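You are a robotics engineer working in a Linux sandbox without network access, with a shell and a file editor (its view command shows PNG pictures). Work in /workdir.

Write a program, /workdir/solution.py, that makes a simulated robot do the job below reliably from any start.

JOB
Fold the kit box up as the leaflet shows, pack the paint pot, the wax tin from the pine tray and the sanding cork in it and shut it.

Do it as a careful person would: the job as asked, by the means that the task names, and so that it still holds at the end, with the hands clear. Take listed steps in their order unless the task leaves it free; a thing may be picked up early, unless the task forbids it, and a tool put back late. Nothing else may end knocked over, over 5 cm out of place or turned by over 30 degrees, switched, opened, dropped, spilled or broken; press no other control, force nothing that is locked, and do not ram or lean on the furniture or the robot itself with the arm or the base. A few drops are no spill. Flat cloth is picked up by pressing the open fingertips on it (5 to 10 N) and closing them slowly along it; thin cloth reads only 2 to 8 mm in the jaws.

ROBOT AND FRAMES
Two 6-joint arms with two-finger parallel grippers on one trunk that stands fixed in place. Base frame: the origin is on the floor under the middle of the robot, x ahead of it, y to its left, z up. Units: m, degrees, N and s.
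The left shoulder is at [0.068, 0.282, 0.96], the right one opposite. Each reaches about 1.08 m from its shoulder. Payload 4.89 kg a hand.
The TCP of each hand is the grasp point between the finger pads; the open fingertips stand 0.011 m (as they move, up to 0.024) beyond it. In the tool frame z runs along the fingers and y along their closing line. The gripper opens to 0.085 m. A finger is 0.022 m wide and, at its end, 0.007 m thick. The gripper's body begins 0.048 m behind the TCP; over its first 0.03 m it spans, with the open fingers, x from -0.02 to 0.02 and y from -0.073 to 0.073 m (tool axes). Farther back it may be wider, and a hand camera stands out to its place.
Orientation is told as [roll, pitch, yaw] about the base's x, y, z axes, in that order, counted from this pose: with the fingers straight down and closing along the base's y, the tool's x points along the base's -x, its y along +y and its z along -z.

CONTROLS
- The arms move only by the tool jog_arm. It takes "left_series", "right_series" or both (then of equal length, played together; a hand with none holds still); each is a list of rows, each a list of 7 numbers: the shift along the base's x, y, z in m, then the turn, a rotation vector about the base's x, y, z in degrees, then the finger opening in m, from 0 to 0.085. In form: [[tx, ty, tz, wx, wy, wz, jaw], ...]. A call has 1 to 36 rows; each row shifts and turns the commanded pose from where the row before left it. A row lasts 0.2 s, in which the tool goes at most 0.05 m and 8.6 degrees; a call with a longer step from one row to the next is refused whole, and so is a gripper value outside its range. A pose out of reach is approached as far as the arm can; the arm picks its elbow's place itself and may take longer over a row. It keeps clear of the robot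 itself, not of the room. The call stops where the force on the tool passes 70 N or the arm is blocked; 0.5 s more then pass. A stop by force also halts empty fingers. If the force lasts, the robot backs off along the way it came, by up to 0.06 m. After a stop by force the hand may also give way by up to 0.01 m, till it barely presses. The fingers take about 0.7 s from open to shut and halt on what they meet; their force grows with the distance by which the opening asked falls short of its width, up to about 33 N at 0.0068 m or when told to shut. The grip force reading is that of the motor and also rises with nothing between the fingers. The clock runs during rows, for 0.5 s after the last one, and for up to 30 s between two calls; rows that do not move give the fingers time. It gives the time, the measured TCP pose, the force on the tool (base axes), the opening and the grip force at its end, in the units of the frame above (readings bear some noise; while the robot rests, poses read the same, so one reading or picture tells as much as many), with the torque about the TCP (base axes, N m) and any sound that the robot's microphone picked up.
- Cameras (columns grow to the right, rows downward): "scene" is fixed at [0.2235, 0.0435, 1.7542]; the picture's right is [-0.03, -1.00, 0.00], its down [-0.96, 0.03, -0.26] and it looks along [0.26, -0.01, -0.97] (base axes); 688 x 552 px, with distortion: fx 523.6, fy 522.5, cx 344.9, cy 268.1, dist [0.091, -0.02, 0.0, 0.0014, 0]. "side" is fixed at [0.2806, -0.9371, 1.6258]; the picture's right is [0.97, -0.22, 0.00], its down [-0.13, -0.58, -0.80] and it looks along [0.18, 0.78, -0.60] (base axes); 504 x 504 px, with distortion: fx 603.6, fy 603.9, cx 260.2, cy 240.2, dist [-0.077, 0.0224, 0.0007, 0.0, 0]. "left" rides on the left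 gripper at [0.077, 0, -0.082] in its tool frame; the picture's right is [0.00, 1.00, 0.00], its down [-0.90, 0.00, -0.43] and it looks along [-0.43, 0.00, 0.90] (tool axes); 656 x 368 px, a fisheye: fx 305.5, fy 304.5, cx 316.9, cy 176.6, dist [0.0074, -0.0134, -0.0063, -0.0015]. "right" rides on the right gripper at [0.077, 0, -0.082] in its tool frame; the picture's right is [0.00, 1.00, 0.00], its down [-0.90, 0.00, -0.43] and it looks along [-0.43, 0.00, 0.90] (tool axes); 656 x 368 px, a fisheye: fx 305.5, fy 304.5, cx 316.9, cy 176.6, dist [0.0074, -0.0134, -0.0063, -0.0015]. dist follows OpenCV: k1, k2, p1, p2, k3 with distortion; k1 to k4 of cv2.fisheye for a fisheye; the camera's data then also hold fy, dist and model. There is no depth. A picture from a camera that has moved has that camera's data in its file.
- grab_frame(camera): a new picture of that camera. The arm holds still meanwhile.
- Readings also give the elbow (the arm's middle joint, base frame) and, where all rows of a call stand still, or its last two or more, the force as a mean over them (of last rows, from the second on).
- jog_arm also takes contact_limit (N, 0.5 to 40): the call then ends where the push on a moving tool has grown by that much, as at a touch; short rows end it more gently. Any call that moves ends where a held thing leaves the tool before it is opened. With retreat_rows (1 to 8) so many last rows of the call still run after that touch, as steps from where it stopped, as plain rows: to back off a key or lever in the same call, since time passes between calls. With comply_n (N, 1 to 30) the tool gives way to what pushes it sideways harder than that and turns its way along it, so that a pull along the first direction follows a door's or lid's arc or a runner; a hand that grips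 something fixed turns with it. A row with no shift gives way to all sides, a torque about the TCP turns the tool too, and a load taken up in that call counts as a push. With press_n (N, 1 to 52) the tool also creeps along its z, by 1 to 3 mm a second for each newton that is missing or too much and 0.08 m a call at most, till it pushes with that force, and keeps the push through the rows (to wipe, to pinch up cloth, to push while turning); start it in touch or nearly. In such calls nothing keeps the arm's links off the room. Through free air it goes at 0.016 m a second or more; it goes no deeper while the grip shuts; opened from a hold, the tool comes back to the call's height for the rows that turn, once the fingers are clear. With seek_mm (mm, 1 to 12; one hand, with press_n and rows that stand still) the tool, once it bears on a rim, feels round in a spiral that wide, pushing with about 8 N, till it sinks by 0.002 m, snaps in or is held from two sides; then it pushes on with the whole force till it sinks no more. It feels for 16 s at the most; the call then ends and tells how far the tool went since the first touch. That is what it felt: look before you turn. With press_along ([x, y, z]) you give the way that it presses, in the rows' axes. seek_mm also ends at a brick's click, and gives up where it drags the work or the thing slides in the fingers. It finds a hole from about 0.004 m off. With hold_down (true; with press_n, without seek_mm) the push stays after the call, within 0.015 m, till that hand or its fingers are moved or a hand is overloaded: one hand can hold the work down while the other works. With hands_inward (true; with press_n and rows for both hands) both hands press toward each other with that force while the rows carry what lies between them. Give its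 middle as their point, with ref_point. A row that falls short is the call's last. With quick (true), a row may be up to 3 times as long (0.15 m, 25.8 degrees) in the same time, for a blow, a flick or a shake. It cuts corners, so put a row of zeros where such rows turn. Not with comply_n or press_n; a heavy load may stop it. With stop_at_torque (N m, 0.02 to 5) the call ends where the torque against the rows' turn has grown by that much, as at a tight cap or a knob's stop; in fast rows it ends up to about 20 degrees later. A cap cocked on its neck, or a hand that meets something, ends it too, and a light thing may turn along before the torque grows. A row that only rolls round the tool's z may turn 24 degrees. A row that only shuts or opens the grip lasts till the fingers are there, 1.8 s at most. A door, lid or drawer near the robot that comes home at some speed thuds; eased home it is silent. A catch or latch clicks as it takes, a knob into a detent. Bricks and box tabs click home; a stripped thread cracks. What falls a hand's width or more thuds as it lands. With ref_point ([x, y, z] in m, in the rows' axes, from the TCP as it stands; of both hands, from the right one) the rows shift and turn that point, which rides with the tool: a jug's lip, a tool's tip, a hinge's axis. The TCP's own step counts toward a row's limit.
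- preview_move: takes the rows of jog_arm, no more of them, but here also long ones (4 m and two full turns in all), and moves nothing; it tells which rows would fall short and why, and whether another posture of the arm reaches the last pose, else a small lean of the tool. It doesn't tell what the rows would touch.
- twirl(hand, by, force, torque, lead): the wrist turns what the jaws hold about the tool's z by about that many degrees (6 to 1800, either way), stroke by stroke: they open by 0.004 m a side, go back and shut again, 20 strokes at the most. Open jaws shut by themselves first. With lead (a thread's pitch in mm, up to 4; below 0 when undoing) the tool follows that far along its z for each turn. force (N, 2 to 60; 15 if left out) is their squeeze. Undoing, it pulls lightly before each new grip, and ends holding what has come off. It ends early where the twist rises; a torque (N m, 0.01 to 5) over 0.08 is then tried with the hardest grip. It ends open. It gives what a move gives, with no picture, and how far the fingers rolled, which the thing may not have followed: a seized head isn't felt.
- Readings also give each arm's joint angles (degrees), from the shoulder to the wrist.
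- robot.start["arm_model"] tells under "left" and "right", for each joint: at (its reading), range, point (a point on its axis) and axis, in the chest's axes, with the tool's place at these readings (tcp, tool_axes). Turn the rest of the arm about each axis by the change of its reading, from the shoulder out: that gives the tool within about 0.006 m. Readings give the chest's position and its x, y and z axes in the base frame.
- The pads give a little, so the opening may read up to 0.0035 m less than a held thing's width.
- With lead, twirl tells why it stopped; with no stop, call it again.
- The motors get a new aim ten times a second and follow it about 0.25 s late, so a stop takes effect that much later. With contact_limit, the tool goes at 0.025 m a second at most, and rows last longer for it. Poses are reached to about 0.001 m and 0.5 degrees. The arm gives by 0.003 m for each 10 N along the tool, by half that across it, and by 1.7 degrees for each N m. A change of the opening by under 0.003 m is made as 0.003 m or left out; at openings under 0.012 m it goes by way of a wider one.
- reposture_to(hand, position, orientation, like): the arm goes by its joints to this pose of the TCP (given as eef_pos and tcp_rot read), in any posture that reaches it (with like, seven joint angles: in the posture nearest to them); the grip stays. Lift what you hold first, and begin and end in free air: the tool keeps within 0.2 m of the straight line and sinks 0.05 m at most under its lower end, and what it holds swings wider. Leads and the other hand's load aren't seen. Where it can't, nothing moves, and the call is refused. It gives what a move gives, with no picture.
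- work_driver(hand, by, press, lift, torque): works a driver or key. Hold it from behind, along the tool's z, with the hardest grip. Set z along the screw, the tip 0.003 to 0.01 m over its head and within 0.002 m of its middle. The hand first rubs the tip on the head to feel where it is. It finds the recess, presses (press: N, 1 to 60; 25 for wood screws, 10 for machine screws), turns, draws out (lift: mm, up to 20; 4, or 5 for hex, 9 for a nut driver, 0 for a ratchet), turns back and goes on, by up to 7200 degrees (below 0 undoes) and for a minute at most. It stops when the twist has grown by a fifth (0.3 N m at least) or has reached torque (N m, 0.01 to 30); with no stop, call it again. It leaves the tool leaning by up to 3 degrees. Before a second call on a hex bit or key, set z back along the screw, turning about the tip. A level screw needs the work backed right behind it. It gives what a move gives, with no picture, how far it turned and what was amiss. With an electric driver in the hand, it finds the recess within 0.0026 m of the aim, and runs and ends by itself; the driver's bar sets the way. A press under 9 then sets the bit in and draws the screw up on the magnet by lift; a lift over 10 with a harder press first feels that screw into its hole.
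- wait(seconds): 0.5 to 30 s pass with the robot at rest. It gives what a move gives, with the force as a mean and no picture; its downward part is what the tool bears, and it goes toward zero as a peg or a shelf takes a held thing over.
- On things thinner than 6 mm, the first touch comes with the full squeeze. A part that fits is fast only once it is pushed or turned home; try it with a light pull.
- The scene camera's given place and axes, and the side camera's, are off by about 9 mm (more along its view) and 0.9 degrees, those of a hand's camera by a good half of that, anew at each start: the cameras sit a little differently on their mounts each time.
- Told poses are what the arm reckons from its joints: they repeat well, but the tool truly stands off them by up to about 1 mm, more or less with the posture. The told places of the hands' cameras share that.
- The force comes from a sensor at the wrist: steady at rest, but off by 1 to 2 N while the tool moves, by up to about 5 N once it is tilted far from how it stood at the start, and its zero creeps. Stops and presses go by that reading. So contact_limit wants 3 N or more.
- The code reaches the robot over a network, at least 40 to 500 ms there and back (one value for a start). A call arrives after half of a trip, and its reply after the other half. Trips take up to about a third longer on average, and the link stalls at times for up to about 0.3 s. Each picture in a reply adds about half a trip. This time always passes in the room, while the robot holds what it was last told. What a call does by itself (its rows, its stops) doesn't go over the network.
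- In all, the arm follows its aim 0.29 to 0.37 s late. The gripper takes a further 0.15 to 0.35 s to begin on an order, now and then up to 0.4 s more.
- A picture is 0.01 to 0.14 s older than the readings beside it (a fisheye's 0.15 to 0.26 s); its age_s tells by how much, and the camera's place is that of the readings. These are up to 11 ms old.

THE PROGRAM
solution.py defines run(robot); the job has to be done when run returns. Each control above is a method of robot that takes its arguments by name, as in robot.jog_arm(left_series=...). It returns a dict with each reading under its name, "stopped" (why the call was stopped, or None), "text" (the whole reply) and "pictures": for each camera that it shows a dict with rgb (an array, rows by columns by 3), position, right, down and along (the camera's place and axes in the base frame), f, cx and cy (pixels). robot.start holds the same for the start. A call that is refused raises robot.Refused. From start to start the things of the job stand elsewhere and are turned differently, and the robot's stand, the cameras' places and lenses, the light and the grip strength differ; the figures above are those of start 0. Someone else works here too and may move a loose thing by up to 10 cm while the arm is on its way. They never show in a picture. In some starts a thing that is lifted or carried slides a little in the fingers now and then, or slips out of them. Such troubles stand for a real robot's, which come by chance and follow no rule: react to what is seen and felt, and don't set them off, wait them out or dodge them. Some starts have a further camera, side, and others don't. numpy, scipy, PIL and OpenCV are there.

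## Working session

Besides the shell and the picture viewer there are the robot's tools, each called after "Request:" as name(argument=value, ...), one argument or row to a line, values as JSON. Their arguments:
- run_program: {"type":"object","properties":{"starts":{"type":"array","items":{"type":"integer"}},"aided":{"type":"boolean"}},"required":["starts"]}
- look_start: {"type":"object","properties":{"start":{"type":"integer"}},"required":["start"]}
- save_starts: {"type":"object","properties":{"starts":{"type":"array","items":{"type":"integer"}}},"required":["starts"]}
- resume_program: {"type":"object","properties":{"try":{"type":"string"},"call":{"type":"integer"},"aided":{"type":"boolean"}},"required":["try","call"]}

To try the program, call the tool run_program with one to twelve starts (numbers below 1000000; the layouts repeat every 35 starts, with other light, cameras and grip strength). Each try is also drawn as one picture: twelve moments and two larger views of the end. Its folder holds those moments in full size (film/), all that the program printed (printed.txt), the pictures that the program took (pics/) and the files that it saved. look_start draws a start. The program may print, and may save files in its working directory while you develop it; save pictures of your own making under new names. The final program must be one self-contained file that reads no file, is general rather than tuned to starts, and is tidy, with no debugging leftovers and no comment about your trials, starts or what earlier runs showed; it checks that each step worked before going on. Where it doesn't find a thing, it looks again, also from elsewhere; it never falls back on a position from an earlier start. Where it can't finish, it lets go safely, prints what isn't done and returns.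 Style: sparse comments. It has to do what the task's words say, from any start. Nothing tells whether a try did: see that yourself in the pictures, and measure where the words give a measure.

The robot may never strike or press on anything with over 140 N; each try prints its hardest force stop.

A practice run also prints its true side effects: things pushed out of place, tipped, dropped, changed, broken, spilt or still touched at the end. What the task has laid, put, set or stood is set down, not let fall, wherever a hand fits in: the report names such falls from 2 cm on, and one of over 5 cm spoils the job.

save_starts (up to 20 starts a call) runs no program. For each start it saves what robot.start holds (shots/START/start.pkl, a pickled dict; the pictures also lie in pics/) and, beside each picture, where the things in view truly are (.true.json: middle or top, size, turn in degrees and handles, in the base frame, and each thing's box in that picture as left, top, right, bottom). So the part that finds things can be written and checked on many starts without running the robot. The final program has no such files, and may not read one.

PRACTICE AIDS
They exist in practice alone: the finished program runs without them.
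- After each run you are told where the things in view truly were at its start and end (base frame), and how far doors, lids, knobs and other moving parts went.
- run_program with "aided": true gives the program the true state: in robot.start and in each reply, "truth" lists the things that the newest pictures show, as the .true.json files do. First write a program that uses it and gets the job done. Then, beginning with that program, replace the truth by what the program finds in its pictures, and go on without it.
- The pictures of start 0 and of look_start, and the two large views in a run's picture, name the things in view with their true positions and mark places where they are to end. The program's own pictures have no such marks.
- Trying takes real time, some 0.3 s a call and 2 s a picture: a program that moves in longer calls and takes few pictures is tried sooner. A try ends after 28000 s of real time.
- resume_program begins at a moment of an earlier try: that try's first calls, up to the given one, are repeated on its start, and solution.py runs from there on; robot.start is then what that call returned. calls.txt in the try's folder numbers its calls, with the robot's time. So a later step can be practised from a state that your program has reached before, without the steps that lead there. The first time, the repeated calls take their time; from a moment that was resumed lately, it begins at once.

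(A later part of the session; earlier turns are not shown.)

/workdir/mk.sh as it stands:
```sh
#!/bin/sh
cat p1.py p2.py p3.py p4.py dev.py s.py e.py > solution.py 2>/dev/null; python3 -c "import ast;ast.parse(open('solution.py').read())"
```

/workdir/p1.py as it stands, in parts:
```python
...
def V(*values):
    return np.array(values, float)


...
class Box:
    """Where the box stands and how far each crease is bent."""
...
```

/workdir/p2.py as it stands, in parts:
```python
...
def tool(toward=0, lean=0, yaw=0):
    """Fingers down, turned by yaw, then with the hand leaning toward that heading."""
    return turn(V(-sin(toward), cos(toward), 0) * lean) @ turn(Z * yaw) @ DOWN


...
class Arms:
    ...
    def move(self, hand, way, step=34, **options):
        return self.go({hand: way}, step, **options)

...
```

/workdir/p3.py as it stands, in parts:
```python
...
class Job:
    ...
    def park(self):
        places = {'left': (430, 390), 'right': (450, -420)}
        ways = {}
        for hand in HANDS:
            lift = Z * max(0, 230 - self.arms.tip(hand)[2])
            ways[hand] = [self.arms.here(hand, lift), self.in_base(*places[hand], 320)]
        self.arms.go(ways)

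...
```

Request:
run_program(
  starts=[21,23,25,0],
  aided=true,
)

```text
start 21: the program ran to its end; ended at 925 s after 477 calls; force stops 0; side effects: none; picture: runs/037_start21/film.png
truly, at the start (base frame, m): kit box middle [0.48, 0.079, 0.741], turned -57.0 degrees; paint pot middle [0.38, -0.105, 0.758], turned -96.0 degrees; kit box inside top [0.481, 0.08, 0.742], turned -57.0 degrees; wax tin middle [0.456, -0.113, 0.755], turned -96.0 degrees; sanding cork middle [0.534, -0.12, 0.755], turned -96.0 degrees; kit box back wall middle [0.561, 0.132, 0.741], turned to -0.0 degrees (shut 90.0, open 0.0); kit box left back ear middle [0.501, 0.223, 0.741], turned to -0.0 degrees (shut 90.0, open 0.0); kit box lid middle [0.639, 0.182, 0.741], turned to 0.0 degrees (shut 90.0, open 0.0); kit box left side middle [0.421, 0.172, 0.741], turned to -0.0 degrees (shut 90.0, open 0.0); kit box left lid wing middle [0.587, 0.268, 0.741], turned to 0.0 degrees (shut 90.0, open 0.0); kit box right back ear middle [0.62, 0.039, 0.741], turned to 0.0 degrees (shut 90.0, open 0.0); pine tray middle [0.458, -0.113, 0.747], turned -96.0 degrees; kit box right side middle [0.54, -0.013, 0.741], turned to -0.1 degrees (shut 90.0, open 0.0); kit box right lid wing middle [0.696, 0.1, 0.741], turned to 0.0 degrees (shut 90.0, open 0.0); kit box front wall middle [0.4, 0.027, 0.741], turned to -0.0 degrees (shut 90.0, open 0.0); kit box lid flap middle [0.713, 0.23, 0.741], turned to 0.0 degrees (shut 90.0, open 0.0)
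truly, at the end (base frame, m): kit box middle [0.431, 0.214, 0.741], turned -180.0 degrees; paint pot middle [0.463, 0.242, 0.754], turned 174.0 degrees; kit box inside top [0.431, 0.213, 0.742], turned -180.0 degrees; wax tin middle [0.464, 0.182, 0.752], turned 175.0 degrees; sanding cork middle [0.4, 0.214, 0.752], turned 90.0 degrees; kit box wall top middle [0.431, 0.281, 0.794], turned to 83.6 degrees (shut 90.0, open 0.0); kit box lid flap middle [0.431, 0.275, 0.772], turned to 87.8 degrees (shut 90.0, open 0.0); kit box front wall middle [0.431, 0.284, 0.768], turned to 89.5 degrees (shut 90.0, open 0.0); kit box inner wall middle [0.431, 0.279, 0.768], turned to 95.6 degrees (shut 90.0, open 0.0); kit box right front ear middle [0.377, 0.281, 0.768], turned to 89.6 degrees (shut 90.0, open 0.0); kit box left front ear middle [0.486, 0.281, 0.768], turned to 89.6 degrees (shut 90.0, open 0.0); kit box lid middle [0.431, 0.208, 0.794], turned to 92.0 degrees (shut 90.0, open 0.0); kit box right lid wing middle [0.351, 0.212, 0.774], turned to 88.0 degrees (shut 90.0, open 0.0); kit box left lid wing middle [0.512, 0.212, 0.774], turned to 88.0 degrees (shut 90.0, open 0.0); kit box right side middle [0.348, 0.214, 0.768], turned to 89.2 degrees (shut 90.0, open 0.0); kit box left side middle [0.515, 0.214, 0.768], turned to 89.2 degrees (shut 90.0, open 0.0)
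truly, parts that move: kit box back wall turns from 90 (shut) to 0 (open) degrees: -0 at the start, -0.1 to 90.5 on the way, 87.7 at the end; kit box left back ear turns from 90 (shut) to 0 (open) degrees: -0 at the start, -13.6 to 153.9 on the way, 89.5 at the end; kit box lid turns from 90 (shut) to 0 (open) degrees: 0 at the start, -1.1 to 92 on the way, 92 at the end; kit box left side turns from 90 (shut) to 0 (open) degrees: -0 at the start, -0 to 144.4 on the way, 89.2 at the end; kit box left lid wing turns from 90 (shut) to 0 (open) degrees: 0 at the start, 0 to 147.6 on the way, 88 at the end; kit box right back ear turns from 90 (shut) to 0 (open) degrees: 0 at the start, -12.8 to 153.5 on the way, 89.5 at the end; kit box right side turns from 90 (shut) to 0 (open) degrees: -0.1 at the start, -0.1 to 144 on the way, 89.2 at the end; kit box right lid wing turns from 90 (shut) to 0 (open) degrees: 0 at the start, 0 to 148.1 on the way, 88 at the end
The box is folded, packed and shut.

start 23: the program ran to its end; ended at 675 s after 361 calls; force stops 1, the hardest at 78 N; side effects: none; picture: runs/037_start23/film.png
truly, at the start (base frame, m): kit box middle [0.446, 0.189, 0.741], turned 52.0 degrees; paint pot middle [0.318, -0.01, 0.756], turned -102.0 degrees; kit box inside top [0.445, 0.189, 0.742], turned 52.0 degrees; wax tin middle [0.393, -0.025, 0.754], turned -102.0 degrees; sanding cork middle [0.469, -0.04, 0.754], turned -102.0 degrees; kit box right side middle [0.513, 0.276, 0.741], turned to -0.0 degrees (shut 90.0, open 0.0); pine tray middle [0.395, -0.025, 0.746], turned -102.0 degrees; kit box left front ear middle [0.456, 0.043, 0.741], turned to -0.0 degrees (shut 90.0, open 0.0); kit box right back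 ear middle [0.437, 0.334, 0.741], turned to 0.0 degrees (shut 90.0, open 0.0); kit box right front ear middle [0.59, 0.217, 0.741], turned to -0.0 degrees (shut 90.0, open 0.0); kit box inner wall middle [0.568, 0.095, 0.741], turned to 0.0 degrees (shut 90.0, open 0.0); kit box wall top middle [0.545, 0.112, 0.741], turned to -0.0 degrees (shut 90.0, open 0.0); box leaflet middle [0.842, 0.036, 0.873], turned -84.0 degrees; kit box front wall middle [0.523, 0.13, 0.741], turned to -0.0 degrees (shut 90.0, open 0.0); kit box right lid wing middle [0.355, 0.385, 0.741], turned to 0.0 degrees (shut 90.0, open 0.0); kit box left side middle [0.379, 0.101, 0.741], turned to -0.0 degrees (shut 90.0, open 0.0)
truly, at the end (base frame, m): kit box middle [0.407, 0.216, 0.741], turned -90.0 degrees; paint pot middle [0.318, -0.01, 0.756], turned -101.0 degrees; kit box inside top [0.408, 0.216, 0.742], turned -90.0 degrees; wax tin middle [0.393, -0.025, 0.754], turned -101.0 degrees; sanding cork middle [0.469, -0.041, 0.754], turned -101.0 degrees; kit box left back ear middle [0.475, 0.278, 0.773], turned to 88.3 degrees (shut 90.0, open 0.0); kit box left side middle [0.408, 0.306, 0.767], turned to 76.3 degrees (shut 90.0, open 0.0); kit box back wall middle [0.503, 0.216, 0.741], turned to -0.0 degrees (shut 90.0, open 0.0); kit box right back ear middle [0.474, 0.155, 0.772], turned to 88.5 degrees (shut 90.0, open 0.0); kit box left front ear middle [0.345, 0.279, 0.773], turned to 98.6 degrees (shut 90.0, open 0.0); kit box inner wall middle [0.257, 0.218, 0.754], turned to 30.7 degrees (shut 90.0, open 0.0); kit box right side middle [0.406, 0.128, 0.767], turned to 78.7 degrees (shut 90.0, open 0.0); kit box wall top middle [0.282, 0.218, 0.741], turned to 0.0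 degrees (shut 90.0, open 0.0); kit box right front ear middle [0.338, 0.157, 0.772], turned to 87.6 degrees (shut 90.0, open 0.0); kit box front wall middle [0.311, 0.217, 0.741], turned to 0.0 degrees (shut 90.0, open 0.0); kit box lid middle [0.596, 0.215, 0.741], turned to 0.0 degrees (shut 90.0, open 0.0)
truly, parts that move: kit box right side turns from 90 (shut) to 0 (open) degrees: -0 at the start, -0 to 143 on the way, 78.7 at the end; kit box left front ear turns from 90 (shut) to 0 (open) degrees: -0 at the start, -10.6 to 172 on the way, 98.6 at the end; kit box right back ear turns from 90 (shut) to 0 (open) degrees: 0 at the start, -10.8 to 155.4 on the way, 88.5 at the end; kit box right front ear turns from 90 (shut) to 0 (open) degrees: -0 at the start, -10.8 to 154.6 on the way, 87.6 at the end; kit box inner wall turns from 90 (shut) to 0 (open) degrees: 0 at the start, 0 to 65 on the way, 30.7 at the end; kit box wall top turns from 90 (shut) to 0 (open) degrees: -0 at the start, -0 to 11.3 on the way, 0 at the end; kit box front wall turns from 90 (shut) to 0 (open) degrees: -0 at the start, -0 to 6.2 on the way, 0 at the end; kit box right lid wing turns from 90 (shut) to 0 (open) degrees: 0 at the start, 0 to 0.1 on the way, 0.1 at the end
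Trouble with turning the ears in: an ear does not stay in
Trouble with turning the ears in: stopped in row 2 (left hand): the force on the tool passed its limit at 78 N (the readings are from after the stop); the commanded pose is now the measured one
Trouble with locking the front wall: the hand fell short by 35 mm
Trouble with locking the front wall: the hand fell short by 31 mm
Trouble with locking the front wall: the hand fell short by 40 mm
Trouble with locking the front wall: the hand fell short by 40 mm
Trouble with letting go: the hand fell short by 40 mm
Not done: locking the front wall, folding the flap and wings, raising the back wall, packing, shutting the lid.

start 25: the program ran to its end; ended at 1131 s after 609 calls; force stops 0; side effects: none; picture: runs/037_start25/film.png
truly, at the start (base frame, m): kit box middle [0.474, 0.264, 0.741], turned 30.0 degrees; paint pot middle [0.294, 0.056, 0.756], turned -163.0 degrees; kit box inside top [0.473, 0.265, 0.742], turned 30.0 degrees; wax tin middle [0.315, -0.017, 0.754], turned -163.0 degrees; sanding cork middle [0.338, -0.092, 0.754], turned -163.0 degrees; kit box right lid wing middle [0.464, 0.481, 0.741], turned to 0.0 degrees (shut 90.0, open 0.0); kit box right back ear middle [0.521, 0.402, 0.741], turned to 0.0 degrees (shut 90.0, open 0.0); box leaflet middle [0.853, 0.063, 0.873], turned -89.0 degrees; kit box lid middle [0.379, 0.427, 0.741], turned to 0.0 degrees (shut 90.0, open 0.0); kit box right side middle [0.569, 0.319, 0.741], turned to -0.0 degrees (shut 90.0, open 0.0); kit box inner wall middle [0.551, 0.131, 0.741], turned to 0.0 degrees (shut 90.0, open 0.0); kit box back wall middle [0.426, 0.347, 0.741], turned to -0.0 degrees (shut 90.0, open 0.0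); kit box lid flap middle [0.334, 0.503, 0.741], turned to 0.0 degrees (shut 90.0, open 0.0); kit box wall top middle [0.537, 0.156, 0.741], turned to -0.0 degrees (shut 90.0, open 0.0); kit box front wall middle [0.523, 0.181, 0.741], turned to -0.0 degrees (shut 90.0, open 0.0); kit box left front ear middle [0.428, 0.125, 0.741], turned to -0.0 degrees (shut 90.0, open 0.0)
truly, at the end (base frame, m): kit box middle [0.427, 0.172, 0.741], turned -180.0 degrees; paint pot middle [0.46, 0.202, 0.754], turned 143.0 degrees; kit box inside top [0.427, 0.171, 0.742], turned -180.0 degrees; wax tin middle [0.455, 0.142, 0.752], turned 149.0 degrees; sanding cork middle [0.395, 0.173, 0.752], turned 90.0 degrees; kit box wall top middle [0.427, 0.24, 0.794], turned to 85.8 degrees (shut 90.0, open 0.0); kit box lid flap middle [0.427, 0.234, 0.772], turned to 87.8 degrees (shut 90.0, open 0.0); kit box front wall middle [0.427, 0.242, 0.768], turned to 89.5 degrees (shut 90.0, open 0.0); kit box inner wall middle [0.427, 0.237, 0.768], turned to 93.4 degrees (shut 90.0, open 0.0); kit box left front ear middle [0.482, 0.24, 0.768], turned to 89.6 degrees (shut 90.0, open 0.0); kit box right front ear middle [0.372, 0.24, 0.768], turned to 89.6 degrees (shut 90.0, open 0.0); kit box lid middle [0.427, 0.167, 0.794], turned to 92.0 degrees (shut 90.0, open 0.0); kit box left lid wing middle [0.508, 0.17, 0.774], turned to 88.0 degrees (shut 90.0, open 0.0); kit box right lid wing middle [0.346, 0.17, 0.774], turned to 88.0 degrees (shut 90.0, open 0.0); kit box left side middle [0.511, 0.172, 0.768], turned to 89.2 degrees (shut 90.0, open 0.0); kit box right side middle [0.343, 0.172, 0.768], turned to 89.2 degrees (shut 90.0, open 0.0)
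truly, parts that move: kit box right lid wing turns from 90 (shut) to 0 (open) degrees: 0 at the start, 0 to 147.3 on the way, 88 at the end; kit box right back ear turns from 90 (shut) to 0 (open) degrees: 0 at the start, -9.5 to 156 on the way, 89.5 at the end; kit box lid turns from 90 (shut) to 0 (open) degrees: 0 at the start, -1.5 to 92 on the way, 92 at the end; kit box right side turns from 90 (shut) to 0 (open) degrees: -0 at the start, -0 to 142.4 on the way, 89.2 at the end; kit box inner wall turns from 90 (shut) to 0 (open) degrees: 0 at the start, 0 to 128.4 on the way, 93.4 at the end; kit box back wall turns from 90 (shut) to 0 (open) degrees: -0 at the start, -0.2 to 90.5 on the way, 87.7 at the end; kit box lid flap turns from 90 (shut) to 0 (open) degrees: 0 at the start, 0 to 107.6 on the way, 87.8 at the end; kit box wall top turns from 90 (shut) to 0 (open) degrees: -0 at the start, -0 to 89.5 on the way, 85.8 at the end
Trouble with locking the front wall: the hand fell short by 25 mm
Trouble with locking the front wall: the front wall is not in the fingers
Trouble with locking the front wall: the hand fell short by 26 mm
The box is folded, packed and shut.

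start 0: the program ran to its end; ended at 1012 s after 499 calls; force stops 0; side effects: none; picture: runs/037_start0/film.png
truly, at the start (base frame, m): kit box middle [0.409, 0.163, 0.741], turned -85.0 degrees; paint pot middle [0.369, -0.164, 0.757], turned -9.0 degrees; kit box inside top [0.411, 0.163, 0.742], turned -85.0 degrees; wax tin middle [0.382, -0.089, 0.755], turned -9.0 degrees; sanding cork middle [0.394, -0.012, 0.756], turned -9.0 degrees; kit box left lid wing middle [0.592, 0.279, 0.741], turned to 0.0 degrees (shut 90.0, open 0.0); kit box lid flap middle [0.685, 0.186, 0.741], turned to -0.0 degrees (shut 90.0, open 0.0); kit box lid middle [0.597, 0.179, 0.741], turned to 0.0 degrees (shut 90.0, open 0.0); kit box left back ear middle [0.495, 0.28, 0.741], turned to -0.0 degrees (shut 90.0, open 0.0); yellow t-shirt middle [0.939, 0.356, 0.775], its own corners (two of the hem, then the upper outer ends) [[0.963, 0.296, 0.741], [0.916, 0.347, 0.741], [0.95, 0.462, 0.741], [0.978, 0.38, 0.741]], the middle of its top edge [0.96, 0.372, 0.817], 17% lying open; kit box back wall middle [0.505, 0.171, 0.741], turned to -0.0 degrees (shut 90.0, open 0.0); kit box right lid wing middle [0.609, 0.079, 0.741], turned to 0.0 degrees (shut 90.0, open 0.0); pine tray middle [0.382, -0.087, 0.747], turned -9.0 degrees; box leaflet middle [0.912, 0.032, 0.873], turned -83.0 degrees; kit box left side middle [0.4, 0.273, 0.741], turned to 0.0 degrees (shut 90.0, open 0.0); kit box right back ear middle [0.514, 0.062, 0.741], turned to 0.0 degrees (shut 90.0, open 0.0)
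truly, at the end (base frame, m): kit box middle [0.482, 0.185, 0.741], turned 180.0 degrees; paint pot middle [0.513, 0.213, 0.754], turned -150.0 degrees; kit box inside top [0.482, 0.184, 0.742], turned 180.0 degrees; wax tin middle [0.511, 0.153, 0.752], turned -144.0 degrees; sanding cork middle [0.45, 0.185, 0.752], turned -91.0 degrees; kit box wall top middle [0.482, 0.253, 0.794], turned to 84.3 degrees (shut 90.0, open 0.0); kit box right front ear middle [0.427, 0.253, 0.768], turned to 89.6 degrees (shut 90.0, open 0.0); kit box front wall middle [0.482, 0.255, 0.768], turned to 89.5 degrees (shut 90.0, open 0.0); kit box lid flap middle [0.482, 0.246, 0.77], turned to 87.1 degrees (shut 90.0, open 0.0); kit box inner wall middle [0.482, 0.25, 0.768], turned to 94.8 degrees (shut 90.0, open 0.0); kit box left front ear middle [0.537, 0.253, 0.768], turned to 89.6 degrees (shut 90.0, open 0.0); kit box lid middle [0.482, 0.18, 0.793], turned to 92.7 degrees (shut 90.0, open 0.0); kit box right lid wing middle [0.401, 0.183, 0.773], turned to 88.0 degrees (shut 90.0, open 0.0); kit box right side middle [0.398, 0.185, 0.768], turned to 89.3 degrees (shut 90.0, open 0.0); kit box left lid wing middle [0.563, 0.183, 0.773], turned to 88.0 degrees (shut 90.0, open 0.0); kit box left side middle [0.566, 0.185, 0.768], turned to 89.3 degrees (shut 90.0, open 0.0)
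truly, parts that move: kit box left lid wing turns from 90 (shut) to 0 (open) degrees: 0 at the start, 0 to 148 on the way, 88 at the end; kit box lid flap turns from 90 (shut) to 0 (open) degrees: -0 at the start, -0 to 108.7 on the way, 87.1 at the end; kit box lid turns from 90 (shut) to 0 (open) degrees: 0 at the start, -0.4 to 92.7 on the way, 92.7 at the end; kit box left back ear turns from 90 (shut) to 0 (open) degrees: -0 at the start, -12.9 to 153.9 on the way, 89.5 at the end; kit box back wall turns from 90 (shut) to 0 (open) degrees: -0 at the start, -0.3 to 90.5 on the way, 87.7 at the end; kit box right lid wing turns from 90 (shut) to 0 (open) degrees: 0 at the start, 0 to 146 on the way, 88 at the end; kit box left side turns from 90 (shut) to 0 (open) degrees: 0 at the start, 0 to 144.1 on the way, 89.3 at the end; kit box right back ear turns from 90 (shut) to 0 (open) degrees: 0 at the start, -11.6 to 153.7 on the way, 89.5 at the end
The box is folded, packed and shut.
```

```bash
cd /workdir; cut -c1-170 runs/037_start23/log.txt | sed -n '1,60p'; echo; grep -n -B3 -A1 TROUBLE runs/037_start25/log.txt | cut -c1-170
```

```text
[6 8s] overl 439,189,141 err -7.5,-0.1,-0.5
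[6 8s] -- locate
[12 19s] overl 439,189,141 err -7.2,-0.5,-0.5
[27 39s] calib 446,190,143 err 0.1,1.0,0.5
[27 39s] left [-0.6  4.   8.3 -0.   0.3 -0.3] z 740.2
[29 43s] == survey
[35 49s] overl 447,189,142 err 0.8,0.2,0.4
[51 77s] overl 451,195,143 err 0.2,0.3,-0.4
[62 103s] overl 401,210,11 err 0.6,1.0,0.1
[72 122s] overl 405,218,-0 err 0.5,0.8,-0.3
[77 132s] overr 414,216,-1 err 9.0,-1.5,-0.9
[92 151s] calib 405,217,-0 err 0.5,-0.3,-0.3
[92 151s] right [ 1.   0.2  3.5  0.6 -0.  -0.1] z 740.2
[92 151s] == lay_out
[103 168s] lookl 405,219,-0 err 0.1,1.6,-0.2
[115 186s] lookl 406,218,-0 err 0.7,1.4,-0.3 sL=7(7)
[127 204s] lookl 406,218,-0 err 1.1,1.4,-0.3 sL=35(35)
[134 224s] lookl 406,219,-0 err 0.2,1.9,-0.3 sL=85(84)
[147 241s] lookr 405,217,-0 err 0.2,-0.5,-0.2
[158 257s] lookr 406,217,-0 err 0.8,-0.1,-0.2 sR=35(35)
[165 277s] lookr 406,216,-0 err 0.9,-0.5,-0.1 sR=84(84)
[165 277s] == raise_sides
[175 290s] lookr 406,217,-0 err 1.0,-1.0,-0.2
[192 347s] lookr 407,218,-0 err 0.7,-0.4,-0.1 sR=79(79) eRb=88(89) eRf=87(88)
[202 361s] lookl 406,220,0 err 0.2,0.7,0.0 eLb=4(-1)
[221 419s] lookl 407,220,-0 err 1.0,0.7,-0.1 sL=77(78) eLb=88(88) eLf=41(41)
[230 438s] lookl 407,220,-0 err 1.4,0.8,-0.1
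[239 457s] lookl 407,220,-0 err 1.4,0.9,-0.2
[239 457s] TROUBLE in turn_ears_in an ear does not stay in tips [ -0.4  95.2 129.6] [  1.  -27.    4.2]
[243 468s] -- let_go
[249 474s] overl 405,214,0 err 1.0,0.7,0.1
[249 474s] -- locate
[249 474s] -- recover
[259 492s] lookl 405,215,-0 err 1.2,0.7,-0.0
[268 513s] lookl 405,215,-0 err 1.2,0.9,-0.0
[270 517s] jog_arm stopped in row 2 (left hand): the force on the tool passed its limit at 78 N (the readings are from after the  []
[270 517s] TROUBLE in fold_ear stopped in row 2 (left hand): the force on the tool passed its limit at 78 N (the readings are from after the stop); the commanded pose is 
[273 526s] -- let_go
[279 532s] overl 405,210,1 err 0.8,-4.3,1.2 sL=78(85)
[279 532s] -- locate
[279 532s] -- recover
[285 539s] overl 405,210,1 err 1.0,-3.9,1.1 sL=78(85)
[295 554s] overl 410,216,-1 err 0.8,0.3,0.4 sL=78(85)
[306 573s] lookl 410,217,-1 err 1.2,0.9,0.4 sL=84(85)
[314 592s] lookl 410,217,-1 err 1.4,1.1,0.4 sL=78(78) eLf=49(50)
[322 611s] lookl 410,217,-1 err 0.4,1.1,0.3 eLf=55(55)
[330 629s] lookl 410,217,-1 err 0.4,1.3,0.3 eLf=99(99)
[330 629s] == turn_ears_in
[353 667s] TROUBLE in lock_front the hand fell short by 35 mm tips [35.8 20.   2. ] [-195.5  -14.1   89.9]
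[355 669s] TROUBLE in let_go the hand fell short by 31 mm tips [31.9 24.4 10.4] [-195.1  -13.9   89.7]
[357 671s] TROUBLE in let_go the hand fell short by 40 mm tips [31.9 24.4 10.4] [-195.1  -13.9   89.7]
[359 673s] TROUBLE in let_go the hand fell short by 40 mm tips [31.9 24.4 10.4] [-195.1  -13.9   89.7]
[361 675s] TROUBLE in let_go the hand fell short by 40 mm tips [31.9 24.4 10.4] [-195.1  -13.9   89.7]

25-[194 350s] lookl 432,223,2 err 0.1,0.9,-0.3 eLb=5(-1)
26-[211 408s] lookl 432,223,2 err 0.3,1.3,-0.3 sL=77(77) eLb=89(88) eLf=88(89)
27-[211 408s] == turn_ears_in
28:[243 468s] TROUBLE in roll_front the hand fell short by 25 mm tips [33.2 19.2  1.9] [-186.   -30.8   75.8]
29-[246 478s] -- let_go
--
32-[252 485s] -- recover
33-[258 492s] overl 431,223,2 err 0.7,0.4,-0.1
34-[269 509s] overl 437,186,3 err 1.5,0.6,-0.3
35:[285 546s] TROUBLE in seat_tabs the front wall is not in the fingers tips [35.4 19.7  2.2] [-66.5 -30.   25.3]
36-[289 558s] -- let_go
--
39-[295 564s] -- recover
40-[301 572s] overl 456,184,3 err 1.6,-3.1,0.5 front=42(52) inner=35(54) sR=78(84)
41-[312 592s] overl 434,208,1 err 1.7,-3.5,0.9 front=42(51) inner=35(54) sR=78(84)
42:[325 617s] TROUBLE in roll_front the hand fell short by 26 mm tips [34.6 20.   2.2] [-187.1  -29.3   76.5]
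43-[328 627s] -- let_go
```

View /workdir/runs/037_start23/film.png

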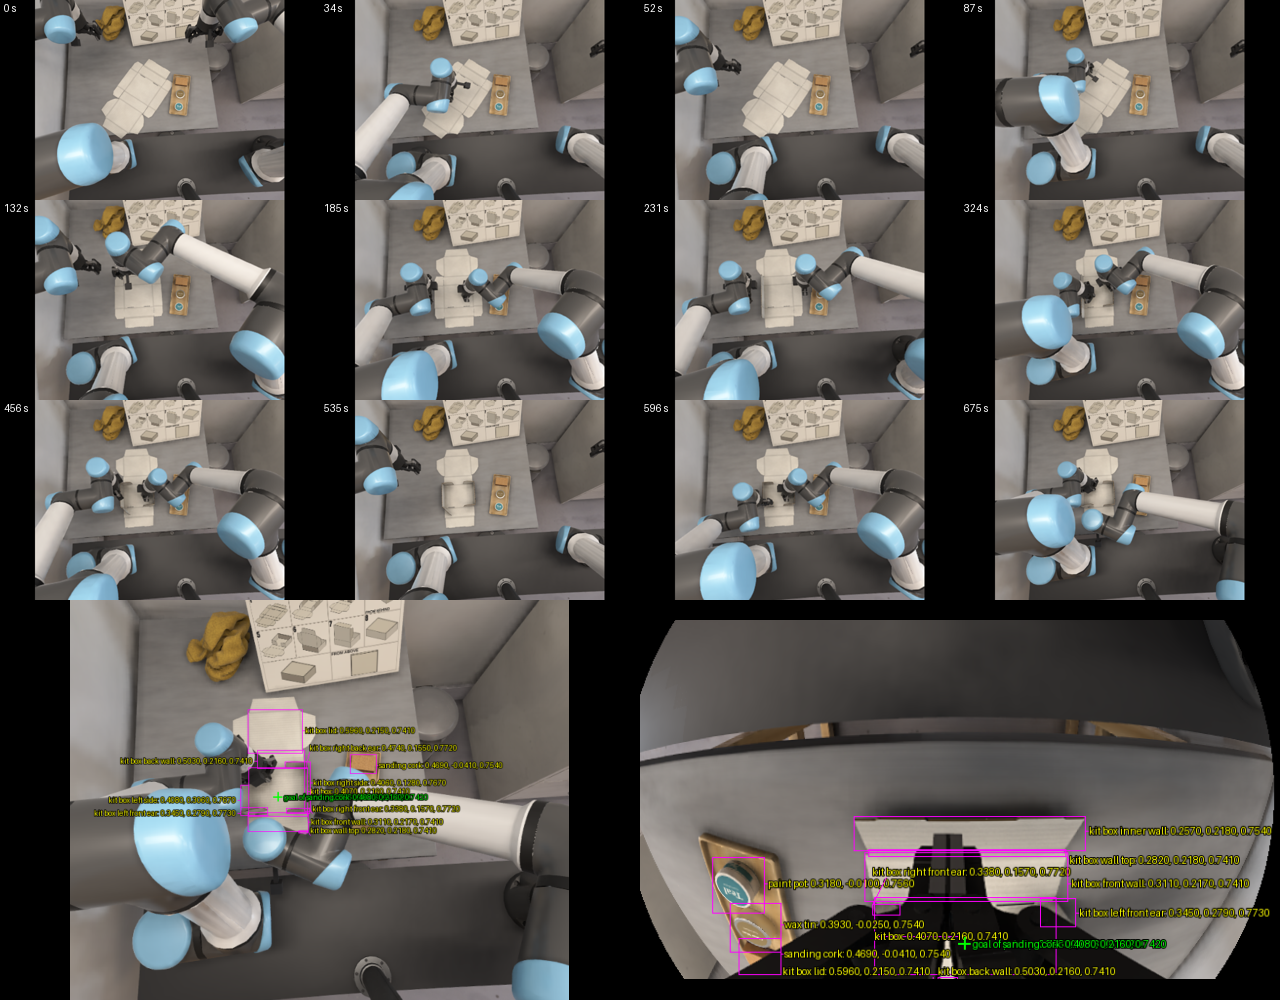

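```bash
cd /workdir && cat > e.py <<'EOF'
def run(robot):
    j=Job(robot); a=j.arms; j.box=Box((0,0,740),0)
    out=open('map.txt','w')
    def prev(hand,way):
        aim,jaw=dict(a.aim),dict(a.jaw)
        rows=a.rows(hand,[{hand:(V(0,0,740)+t,R,jw)} for t,R,jw in way]); a.aim,a.jaw=aim,jaw
        try: r=robot.preview_move(**{hand+'_series':rows}); return r['text']
        except robot.Refused as e: return 'REFUSED '+str(e)
    j.park()
    for yaw in (0,-45,-90,50):
      for z in (32,95):
        for y in (260,300,340):
            t=prev('left',[(V(430,y,150),tool(yaw=yaw),85)]+[(V(x,y,z),tool(yaw=yaw),85) for x in range(430,279,-10)])
            print('L',yaw,z,y,'|',t.replace('\n',' / '),file=out)
    a.move('left',[(V(440,200,150),tool(90,15,-155),0),(V(440,200,12),tool(90,15,-155),0)])
    a.move('right',[(V(300,-50,150),tool(),0)])
    for name,R,jw in (('y0',tool(),0),('y90',tool(yaw=90),0),('y45',tool(yaw=45),0),('l25',tool(180,25,90),85),('l12',tool(180,12,90),85)):
      for z in (5,60,110):
        for x in (205,235,265):
            t=prev('right',[(V(x,20,z),R,jw)]+[(V(x,y,z),R,jw) for y in range(100,251,10)])
            print('R',name,z,x,'|',t.replace('\n',' / '),file=out)
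    out.close()
EOF
./mk.sh
```

```text
(no output)
```

Request:
run_program(
  starts=[23],
  aided=true,
)

```text
start 23: the program ran to its end; ended at 19 s after 72 calls; force stops 0; side effects: none; picture: runs/038_start23/film.png
truly, at the start (base frame, m): kit box middle [0.446, 0.189, 0.741], turned 52.0 degrees; paint pot middle [0.318, -0.01, 0.756], turned -102.0 degrees; kit box inside top [0.445, 0.189, 0.742], turned 52.0 degrees; wax tin middle [0.393, -0.025, 0.754], turned -102.0 degrees; sanding cork middle [0.469, -0.04, 0.754], turned -102.0 degrees; kit box right side middle [0.513, 0.276, 0.741], turned to -0.0 degrees (shut 90.0, open 0.0); pine tray middle [0.395, -0.025, 0.746], turned -102.0 degrees; kit box left front ear middle [0.456, 0.043, 0.741], turned to -0.0 degrees (shut 90.0, open 0.0); kit box right back ear middle [0.437, 0.334, 0.741], turned to 0.0 degrees (shut 90.0, open 0.0); kit box right front ear middle [0.59, 0.217, 0.741], turned to -0.0 degrees (shut 90.0, open 0.0); kit box inner wall middle [0.568, 0.095, 0.741], turned to 0.0 degrees (shut 90.0, open 0.0); kit box wall top middle [0.545, 0.112, 0.741], turned to -0.0 degrees (shut 90.0, open 0.0); box leaflet middle [0.842, 0.036, 0.873], turned -84.0 degrees; kit box front wall middle [0.523, 0.13, 0.741], turned to -0.0 degrees (shut 90.0, open 0.0); kit box right lid wing middle [0.355, 0.385, 0.741], turned to 0.0 degrees (shut 90.0, open 0.0); kit box left side middle [0.379, 0.101, 0.741], turned to -0.0 degrees (shut 90.0, open 0.0)
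truly, at the end (base frame, m): kit box middle [0.446, 0.189, 0.741], turned 52.0 degrees; paint pot middle [0.318, -0.01, 0.756], turned -102.0 degrees; kit box inside top [0.445, 0.189, 0.742], turned 52.0 degrees; wax tin middle [0.393, -0.025, 0.754], turned -102.0 degrees; sanding cork middle [0.469, -0.04, 0.754], turned -102.0 degrees; kit box back wall middle [0.37, 0.247, 0.741], turned to -0.0 degrees (shut 90.0, open 0.0); kit box right side middle [0.513, 0.276, 0.741], turned to -0.0 degrees (shut 90.0, open 0.0); kit box front wall middle [0.523, 0.13, 0.741], turned to -0.0 degrees (shut 90.0, open 0.0); kit box left side middle [0.379, 0.101, 0.741], turned to -0.0 degrees (shut 90.0, open 0.0); kit box right back ear middle [0.437, 0.334, 0.741], turned to 0.0 degrees (shut 90.0, open 0.0); kit box wall top middle [0.545, 0.112, 0.741], turned to -0.0 degrees (shut 90.0, open 0.0); kit box left back ear middle [0.304, 0.16, 0.741], turned to 0.0 degrees (shut 90.0, open 0.0); kit box right front ear middle [0.59, 0.217, 0.741], turned to -0.0 degrees (shut 90.0, open 0.0); kit box left front ear middle [0.456, 0.043, 0.741], turned to -0.0 degrees (shut 90.0, open 0.0); kit box inner wall middle [0.568, 0.095, 0.741], turned to 0.0 degrees (shut 90.0, open 0.0); kit box lid middle [0.296, 0.304, 0.741], turned to 0.0 degrees (shut 90.0, open 0.0)
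truly, parts that move: kit box right side turns from 90 (shut) to 0 (open) degrees: -0 at the start, -0 to -0 on the way, -0 at the end; kit box left front ear turns from 90 (shut) to 0 (open) degrees: -0 at the start, -0 to -0 on the way, -0 at the end; kit box right back ear turns from 90 (shut) to 0 (open) degrees: 0 at the start, 0 to 0 on the way, 0 at the end; kit box right front ear turns from 90 (shut) to 0 (open) degrees: -0 at the start, -0 to -0 on the way, -0 at the end; kit box inner wall turns from 90 (shut) to 0 (open) degrees: 0 at the start, 0 to 0 on the way, 0 at the end; kit box wall top turns from 90 (shut) to 0 (open) degrees: -0 at the start, -0 to -0 on the way, -0 at the end; kit box front wall turns from 90 (shut) to 0 (open) degrees: -0 at the start, -0 to -0 on the way, -0 at the end; kit box right lid wing turns from 90 (shut) to 0 (open) degrees: 0 at the start, 0 to 0 on the way, 0 at the end
```

```bash
cd /workdir && wc -l p1.py p2.py p3.py p4.py dev.py && cat runs/038_start23/map.txt | head -120
```

```text
  543 p1.py
  138 p2.py
  413 p3.py
  334 p4.py
   79 dev.py
 1507 total
L 0 32 260 | every row is in reach
L 0 32 300 | left hand would fall short: row 16, 17 (row 16: the arm would meet the robot's body; short by 0.012 m and 0.0 degrees; no clear posture reaches the last pose from here; it does with the tool turned by [-15.0, 0.0, 0.0] degrees about the base axes)
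L 0 32 340 | left hand would fall short: row 14, 15, 16, 17 (row 14: the arm would meet the robot's body; short by 0.009 m and 0.0 degrees; another posture of the arm reaches the last pose)
L 0 95 260 | every row is in reach
L 0 95 300 | every row is in reach
L 0 95 340 | every row is in reach
L -45 32 260 | every row is in reach
L -45 32 300 | left hand would fall short: row 16, 17 (row 16: the arm would meet the robot's body; short by 0.012 m and 0.0 degrees; no clear posture reaches the last pose from here; it does with the tool turned by [-11.0, 11.0, 0.0] degrees about the base axes)
L -45 32 340 | left hand would fall short: row 14, 15, 16, 17 (row 14: the arm would meet the robot's body; short by 0.009 m and 0.0 degrees; another posture of the arm reaches the last pose)
L -45 95 260 | every row is in reach
L -45 95 300 | every row is in reach
L -45 95 340 | every row is in reach
L -90 32 260 | every row is in reach
L -90 32 300 | left hand would fall short: row 16, 17 (row 16: the arm would meet the robot's body; short by 0.012 m and 0.0 degrees; no clear posture reaches the last pose from here; it does with the tool turned by [0.0, 15.0, 0.0] degrees about the base axes)
L -90 32 340 | left hand would fall short: row 14, 15, 16, 17 (row 14: the arm would meet the robot's body; short by 0.009 m and 0.0 degrees; another posture of the arm reaches the last pose)
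L -90 95 260 | every row is in reach
L -90 95 300 | every row is in reach
L -90 95 340 | every row is in reach
L 50 32 260 | every row is in reach
L 50 32 300 | left hand would fall short: row 16, 17 (row 16: the arm would meet the robot's body; short by 0.012 m and 0.0 degrees; no clear posture reaches the last pose from here; it does with the tool turned by [-10.0, -11.0, 0.0] degrees about the base axes)
L 50 32 340 | left hand would fall short: row 14, 15, 16, 17 (row 14: the arm would meet the robot's body; short by 0.009 m and 0.0 degrees; another posture of the arm reaches the last pose)
L 50 95 260 | every row is in reach
L 50 95 300 | every row is in reach
L 50 95 340 | every row is in reach
R y0 5 205 | every row is in reach
R y0 5 235 | every row is in reach
R y0 5 265 | right hand would fall short: row 14, 15, 16, 17 (row 14: the arm would meet the other arm; short by 0.013 m and 0.0 degrees; no clear posture reaches the last pose from here; it does with the tool turned by [15.0, 0.0, 0.0] degrees about the base axes)
R y0 60 205 | right hand would fall short: row 14, 15, 16, 17 (row 14: the arm would meet the other arm; short by 0.006 m and 0.0 degrees; no clear posture reaches the last pose from here; it does with the tool turned by [11.0, 11.0, 0.0] degrees about the base axes)
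R y0 60 235 | every row is in reach
R y0 60 265 | right hand would fall short: row 14, 15, 16, 17 (row 14: the arm would meet the other arm; short by 0.012 m and 0.0 degrees; no clear posture reaches the last pose from here; it does with the tool turned by [15.0, 0.0, 0.0] degrees about the base axes)
R y0 110 205 | right hand would fall short: row 13, 14, 15, 16, 17 (row 13: the arm would meet the other arm; short by 0.01 m and 0.0 degrees; no clear posture reaches the last pose from here; it does with the tool turned by [21.0, 21.0, 0.0] degrees about the base axes)
R y0 110 235 | right hand would fall short: row 15, 16, 17 (row 15: the arm would meet the other arm; short by 0.005 m and 0.0 degrees; no clear posture reaches the last pose from here; it does with the tool turned by [15.0, 0.0, 0.0] degrees about the base axes)
R y0 110 265 | right hand would fall short: row 14, 15, 16, 17 (row 14: the arm would meet the other arm; short by 0.012 m and 0.0 degrees; no clear posture reaches the last pose from here; it does with the tool turned by [30.0, 0.0, 0.0] degrees about the base axes)
R y90 5 205 | every row is in reach
R y90 5 235 | every row is in reach
R y90 5 265 | right hand would fall short: row 14, 15, 16, 17 (row 14: the arm would meet the other arm; short by 0.013 m and 0.0 degrees; no clear posture reaches the last pose from here; it does with the tool turned by [0.0, -15.0, 0.0] degrees about the base axes)
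R y90 60 205 | every row is in reach
R y90 60 235 | every row is in reach
R y90 60 265 | right hand would fall short: row 14, 15, 16, 17 (row 14: the arm would meet the other arm; short by 0.012 m and 0.0 degrees; no clear posture reaches the last pose from here; it does with the tool turned by [0.0, -15.0, 0.0] degrees about the base axes)
R y90 110 205 | every row is in reach
R y90 110 235 | every row is in reach
R y90 110 265 | right hand would fall short: row 12, 13, 14, 15, 16, 17 (row 12: the arm would meet the other arm; short by 0.005 m and 0.0 degrees; no clear posture reaches the last pose from here; it does with the tool turned by [11.0, -11.0, 0.0] degrees about the base axes)
R y45 5 205 | every row is in reach
R y45 5 235 | every row is in reach
R y45 5 265 | right hand would fall short: row 14, 15, 16, 17 (row 14: the arm would meet the other arm; short by 0.013 m and 0.0 degrees; no clear posture reaches the last pose from here; it does with the tool turned by [-11.0, -11.0, 0.0] degrees about the base axes)
R y45 60 205 | every row is in reach
R y45 60 235 | every row is in reach
R y45 60 265 | right hand would fall short: row 13, 14, 15, 16, 17 (row 13: the arm would meet the other arm; short by 0.006 m and 0.0 degrees; no clear posture reaches the last pose from here; it does with the tool turned by [-11.0, -11.0, 0.0] degrees about the base axes)
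R y45 110 205 | every row is in reach
R y45 110 235 | right hand would fall short: row 14, 15, 16, 17 (row 14: the arm would meet the other arm; short by 0.004 m and 0.0 degrees; no clear posture reaches the last pose from here; it does with the tool turned by [-15.0, 0.0, 0.0] degrees about the base axes)
R y45 110 265 | right hand would fall short: row 12, 13, 14, 15, 16, 17 (row 12: the arm would meet the other arm; short by 0.009 m and 0.0 degrees; no clear posture reaches the last pose from here; it does with the tool turned by [30.0, 0.0, 0.0] degrees about the base axes)
R l25 5 205 | right hand would fall short: row 1, 2, 3, 4, 5, 6, 7, 8, 9, 10, 11, 12, 13, 14, 15, 16, 17 (row 1: the arm would meet the robot's body; short by 0.033 m and 15.0 degrees; no clear posture reaches the last pose from here)
R l25 5 235 | right hand would fall short: row 1, 2, 3, 4, 5, 6, 7, 8, 9, 10, 11, 12, 13, 14, 15, 16, 17 (row 1: the arm would meet the robot's body; short by 0.019 m and 9.0 degrees; no clear posture reaches the last pose from here; it does with the tool turned by [0.0, 15.0, 0.0] degrees about the base axes)
R l25 5 265 | right hand would fall short: row 11, 12, 13, 14, 15, 16, 17 (row 11: the arm would meet the other arm; short by 0.005 m and 0.0 degrees; no clear posture reaches the last pose from here; it does with the tool turned by [-10.0, 11.0, -4.0] degrees about the base axes)
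R l25 60 205 | right hand would fall short: row 9, 10, 11, 12, 13, 14, 15, 16, 17 (row 9: the arm would meet the other arm; short by 0.009 m and 0.0 degrees; no clear posture reaches the last pose from here; it does with the tool turned by [0.0, 30.0, 0.0] degrees about the base axes)
R l25 60 235 | right hand would fall short: row 10, 11, 12, 13, 14, 15, 16, 17 (row 10: the arm would meet the other arm; short by 0.006 m and 0.0 degrees; no clear posture reaches the last pose from here; it does with the tool turned by [0.0, 15.0, 0.0] degrees about the base axes)
R l25 60 265 | right hand would fall short: row 13, 14, 15, 16, 17 (row 13: the arm would meet the other arm; short by 0.011 m and 0.0 degrees; no clear posture reaches the last pose from here; it does with the tool turned by [-10.0, 11.0, -4.0] degrees about the base axes)
R l25 110 205 | right hand would fall short: row 10, 11, 12, 13, 14, 15, 16, 17 (row 10: the arm would meet the other arm; short by 0.008 m and 0.0 degrees; no clear posture reaches the last pose from here; it does with the tool turned by [0.0, 30.0, 0.0] degrees about the base axes)
R l25 110 235 | right hand would fall short: row 12, 13, 14, 15, 16, 17 (row 12: the arm would meet the other arm; short by 0.006 m and 0.0 degrees; no clear posture reaches the last pose from here; it does with the tool turned by [10.0, 11.0, 4.0] degrees about the base axes)
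R l25 110 265 | right hand would fall short: row 13, 14, 15, 16, 17 (row 13: the arm would meet the other arm; short by 0.006 m and 0.0 degrees; no clear posture reaches the last pose from here; it does with the tool turned by [0.0, 15.0, 0.0] degrees about the base axes)
R l12 5 205 | right hand would fall short: row 1, 2, 3, 4, 5, 6, 7, 8, 9, 10, 11, 12, 13, 14, 15, 16, 17 (row 1: the arm would meet the robot's body; short by 0.02 m and 9.0 degrees; no clear posture reaches the last pose from here; it does with the tool turned by [21.0, 21.0, 4.0] degrees about the base axes)
R l12 5 235 | right hand would fall short: row 16, 17 (row 16: the arm would meet the other arm; short by 0.01 m and 0.0 degrees; no clear posture reaches the last pose from here; it does with the tool turned by [-10.0, 11.0, -2.0] degrees about the base axes)
R l12 5 265 | every row is in reach
R l12 60 205 | right hand would fall short: row 13, 14, 15, 16, 17 (row 13: the arm would meet the other arm; short by 0.009 m and 0.0 degrees; no clear posture reaches the last pose from here; it does with the tool turned by [-10.0, 11.0, -2.0] degrees about the base axes)
R l12 60 235 | every row is in reach
R l12 60 265 | every row is in reach
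R l12 110 205 | right hand would fall short: row 13, 14, 15, 16, 17 (row 13: the arm would meet the other arm; short by 0.008 m and 0.0 degrees; no clear posture reaches the last pose from here; it does with the tool turned by [0.0, 15.0, 0.0] degrees about the base axes)
R l12 110 235 | right hand would fall short: row 15, 16, 17 (row 15: the arm would meet the other arm; short by 0.009 m and 0.0 degrees; no clear posture reaches the last pose from here; it does with the tool turned by [-10.0, 11.0, -2.0] degrees about the base axes)
R l12 110 265 | every row is in reach
```

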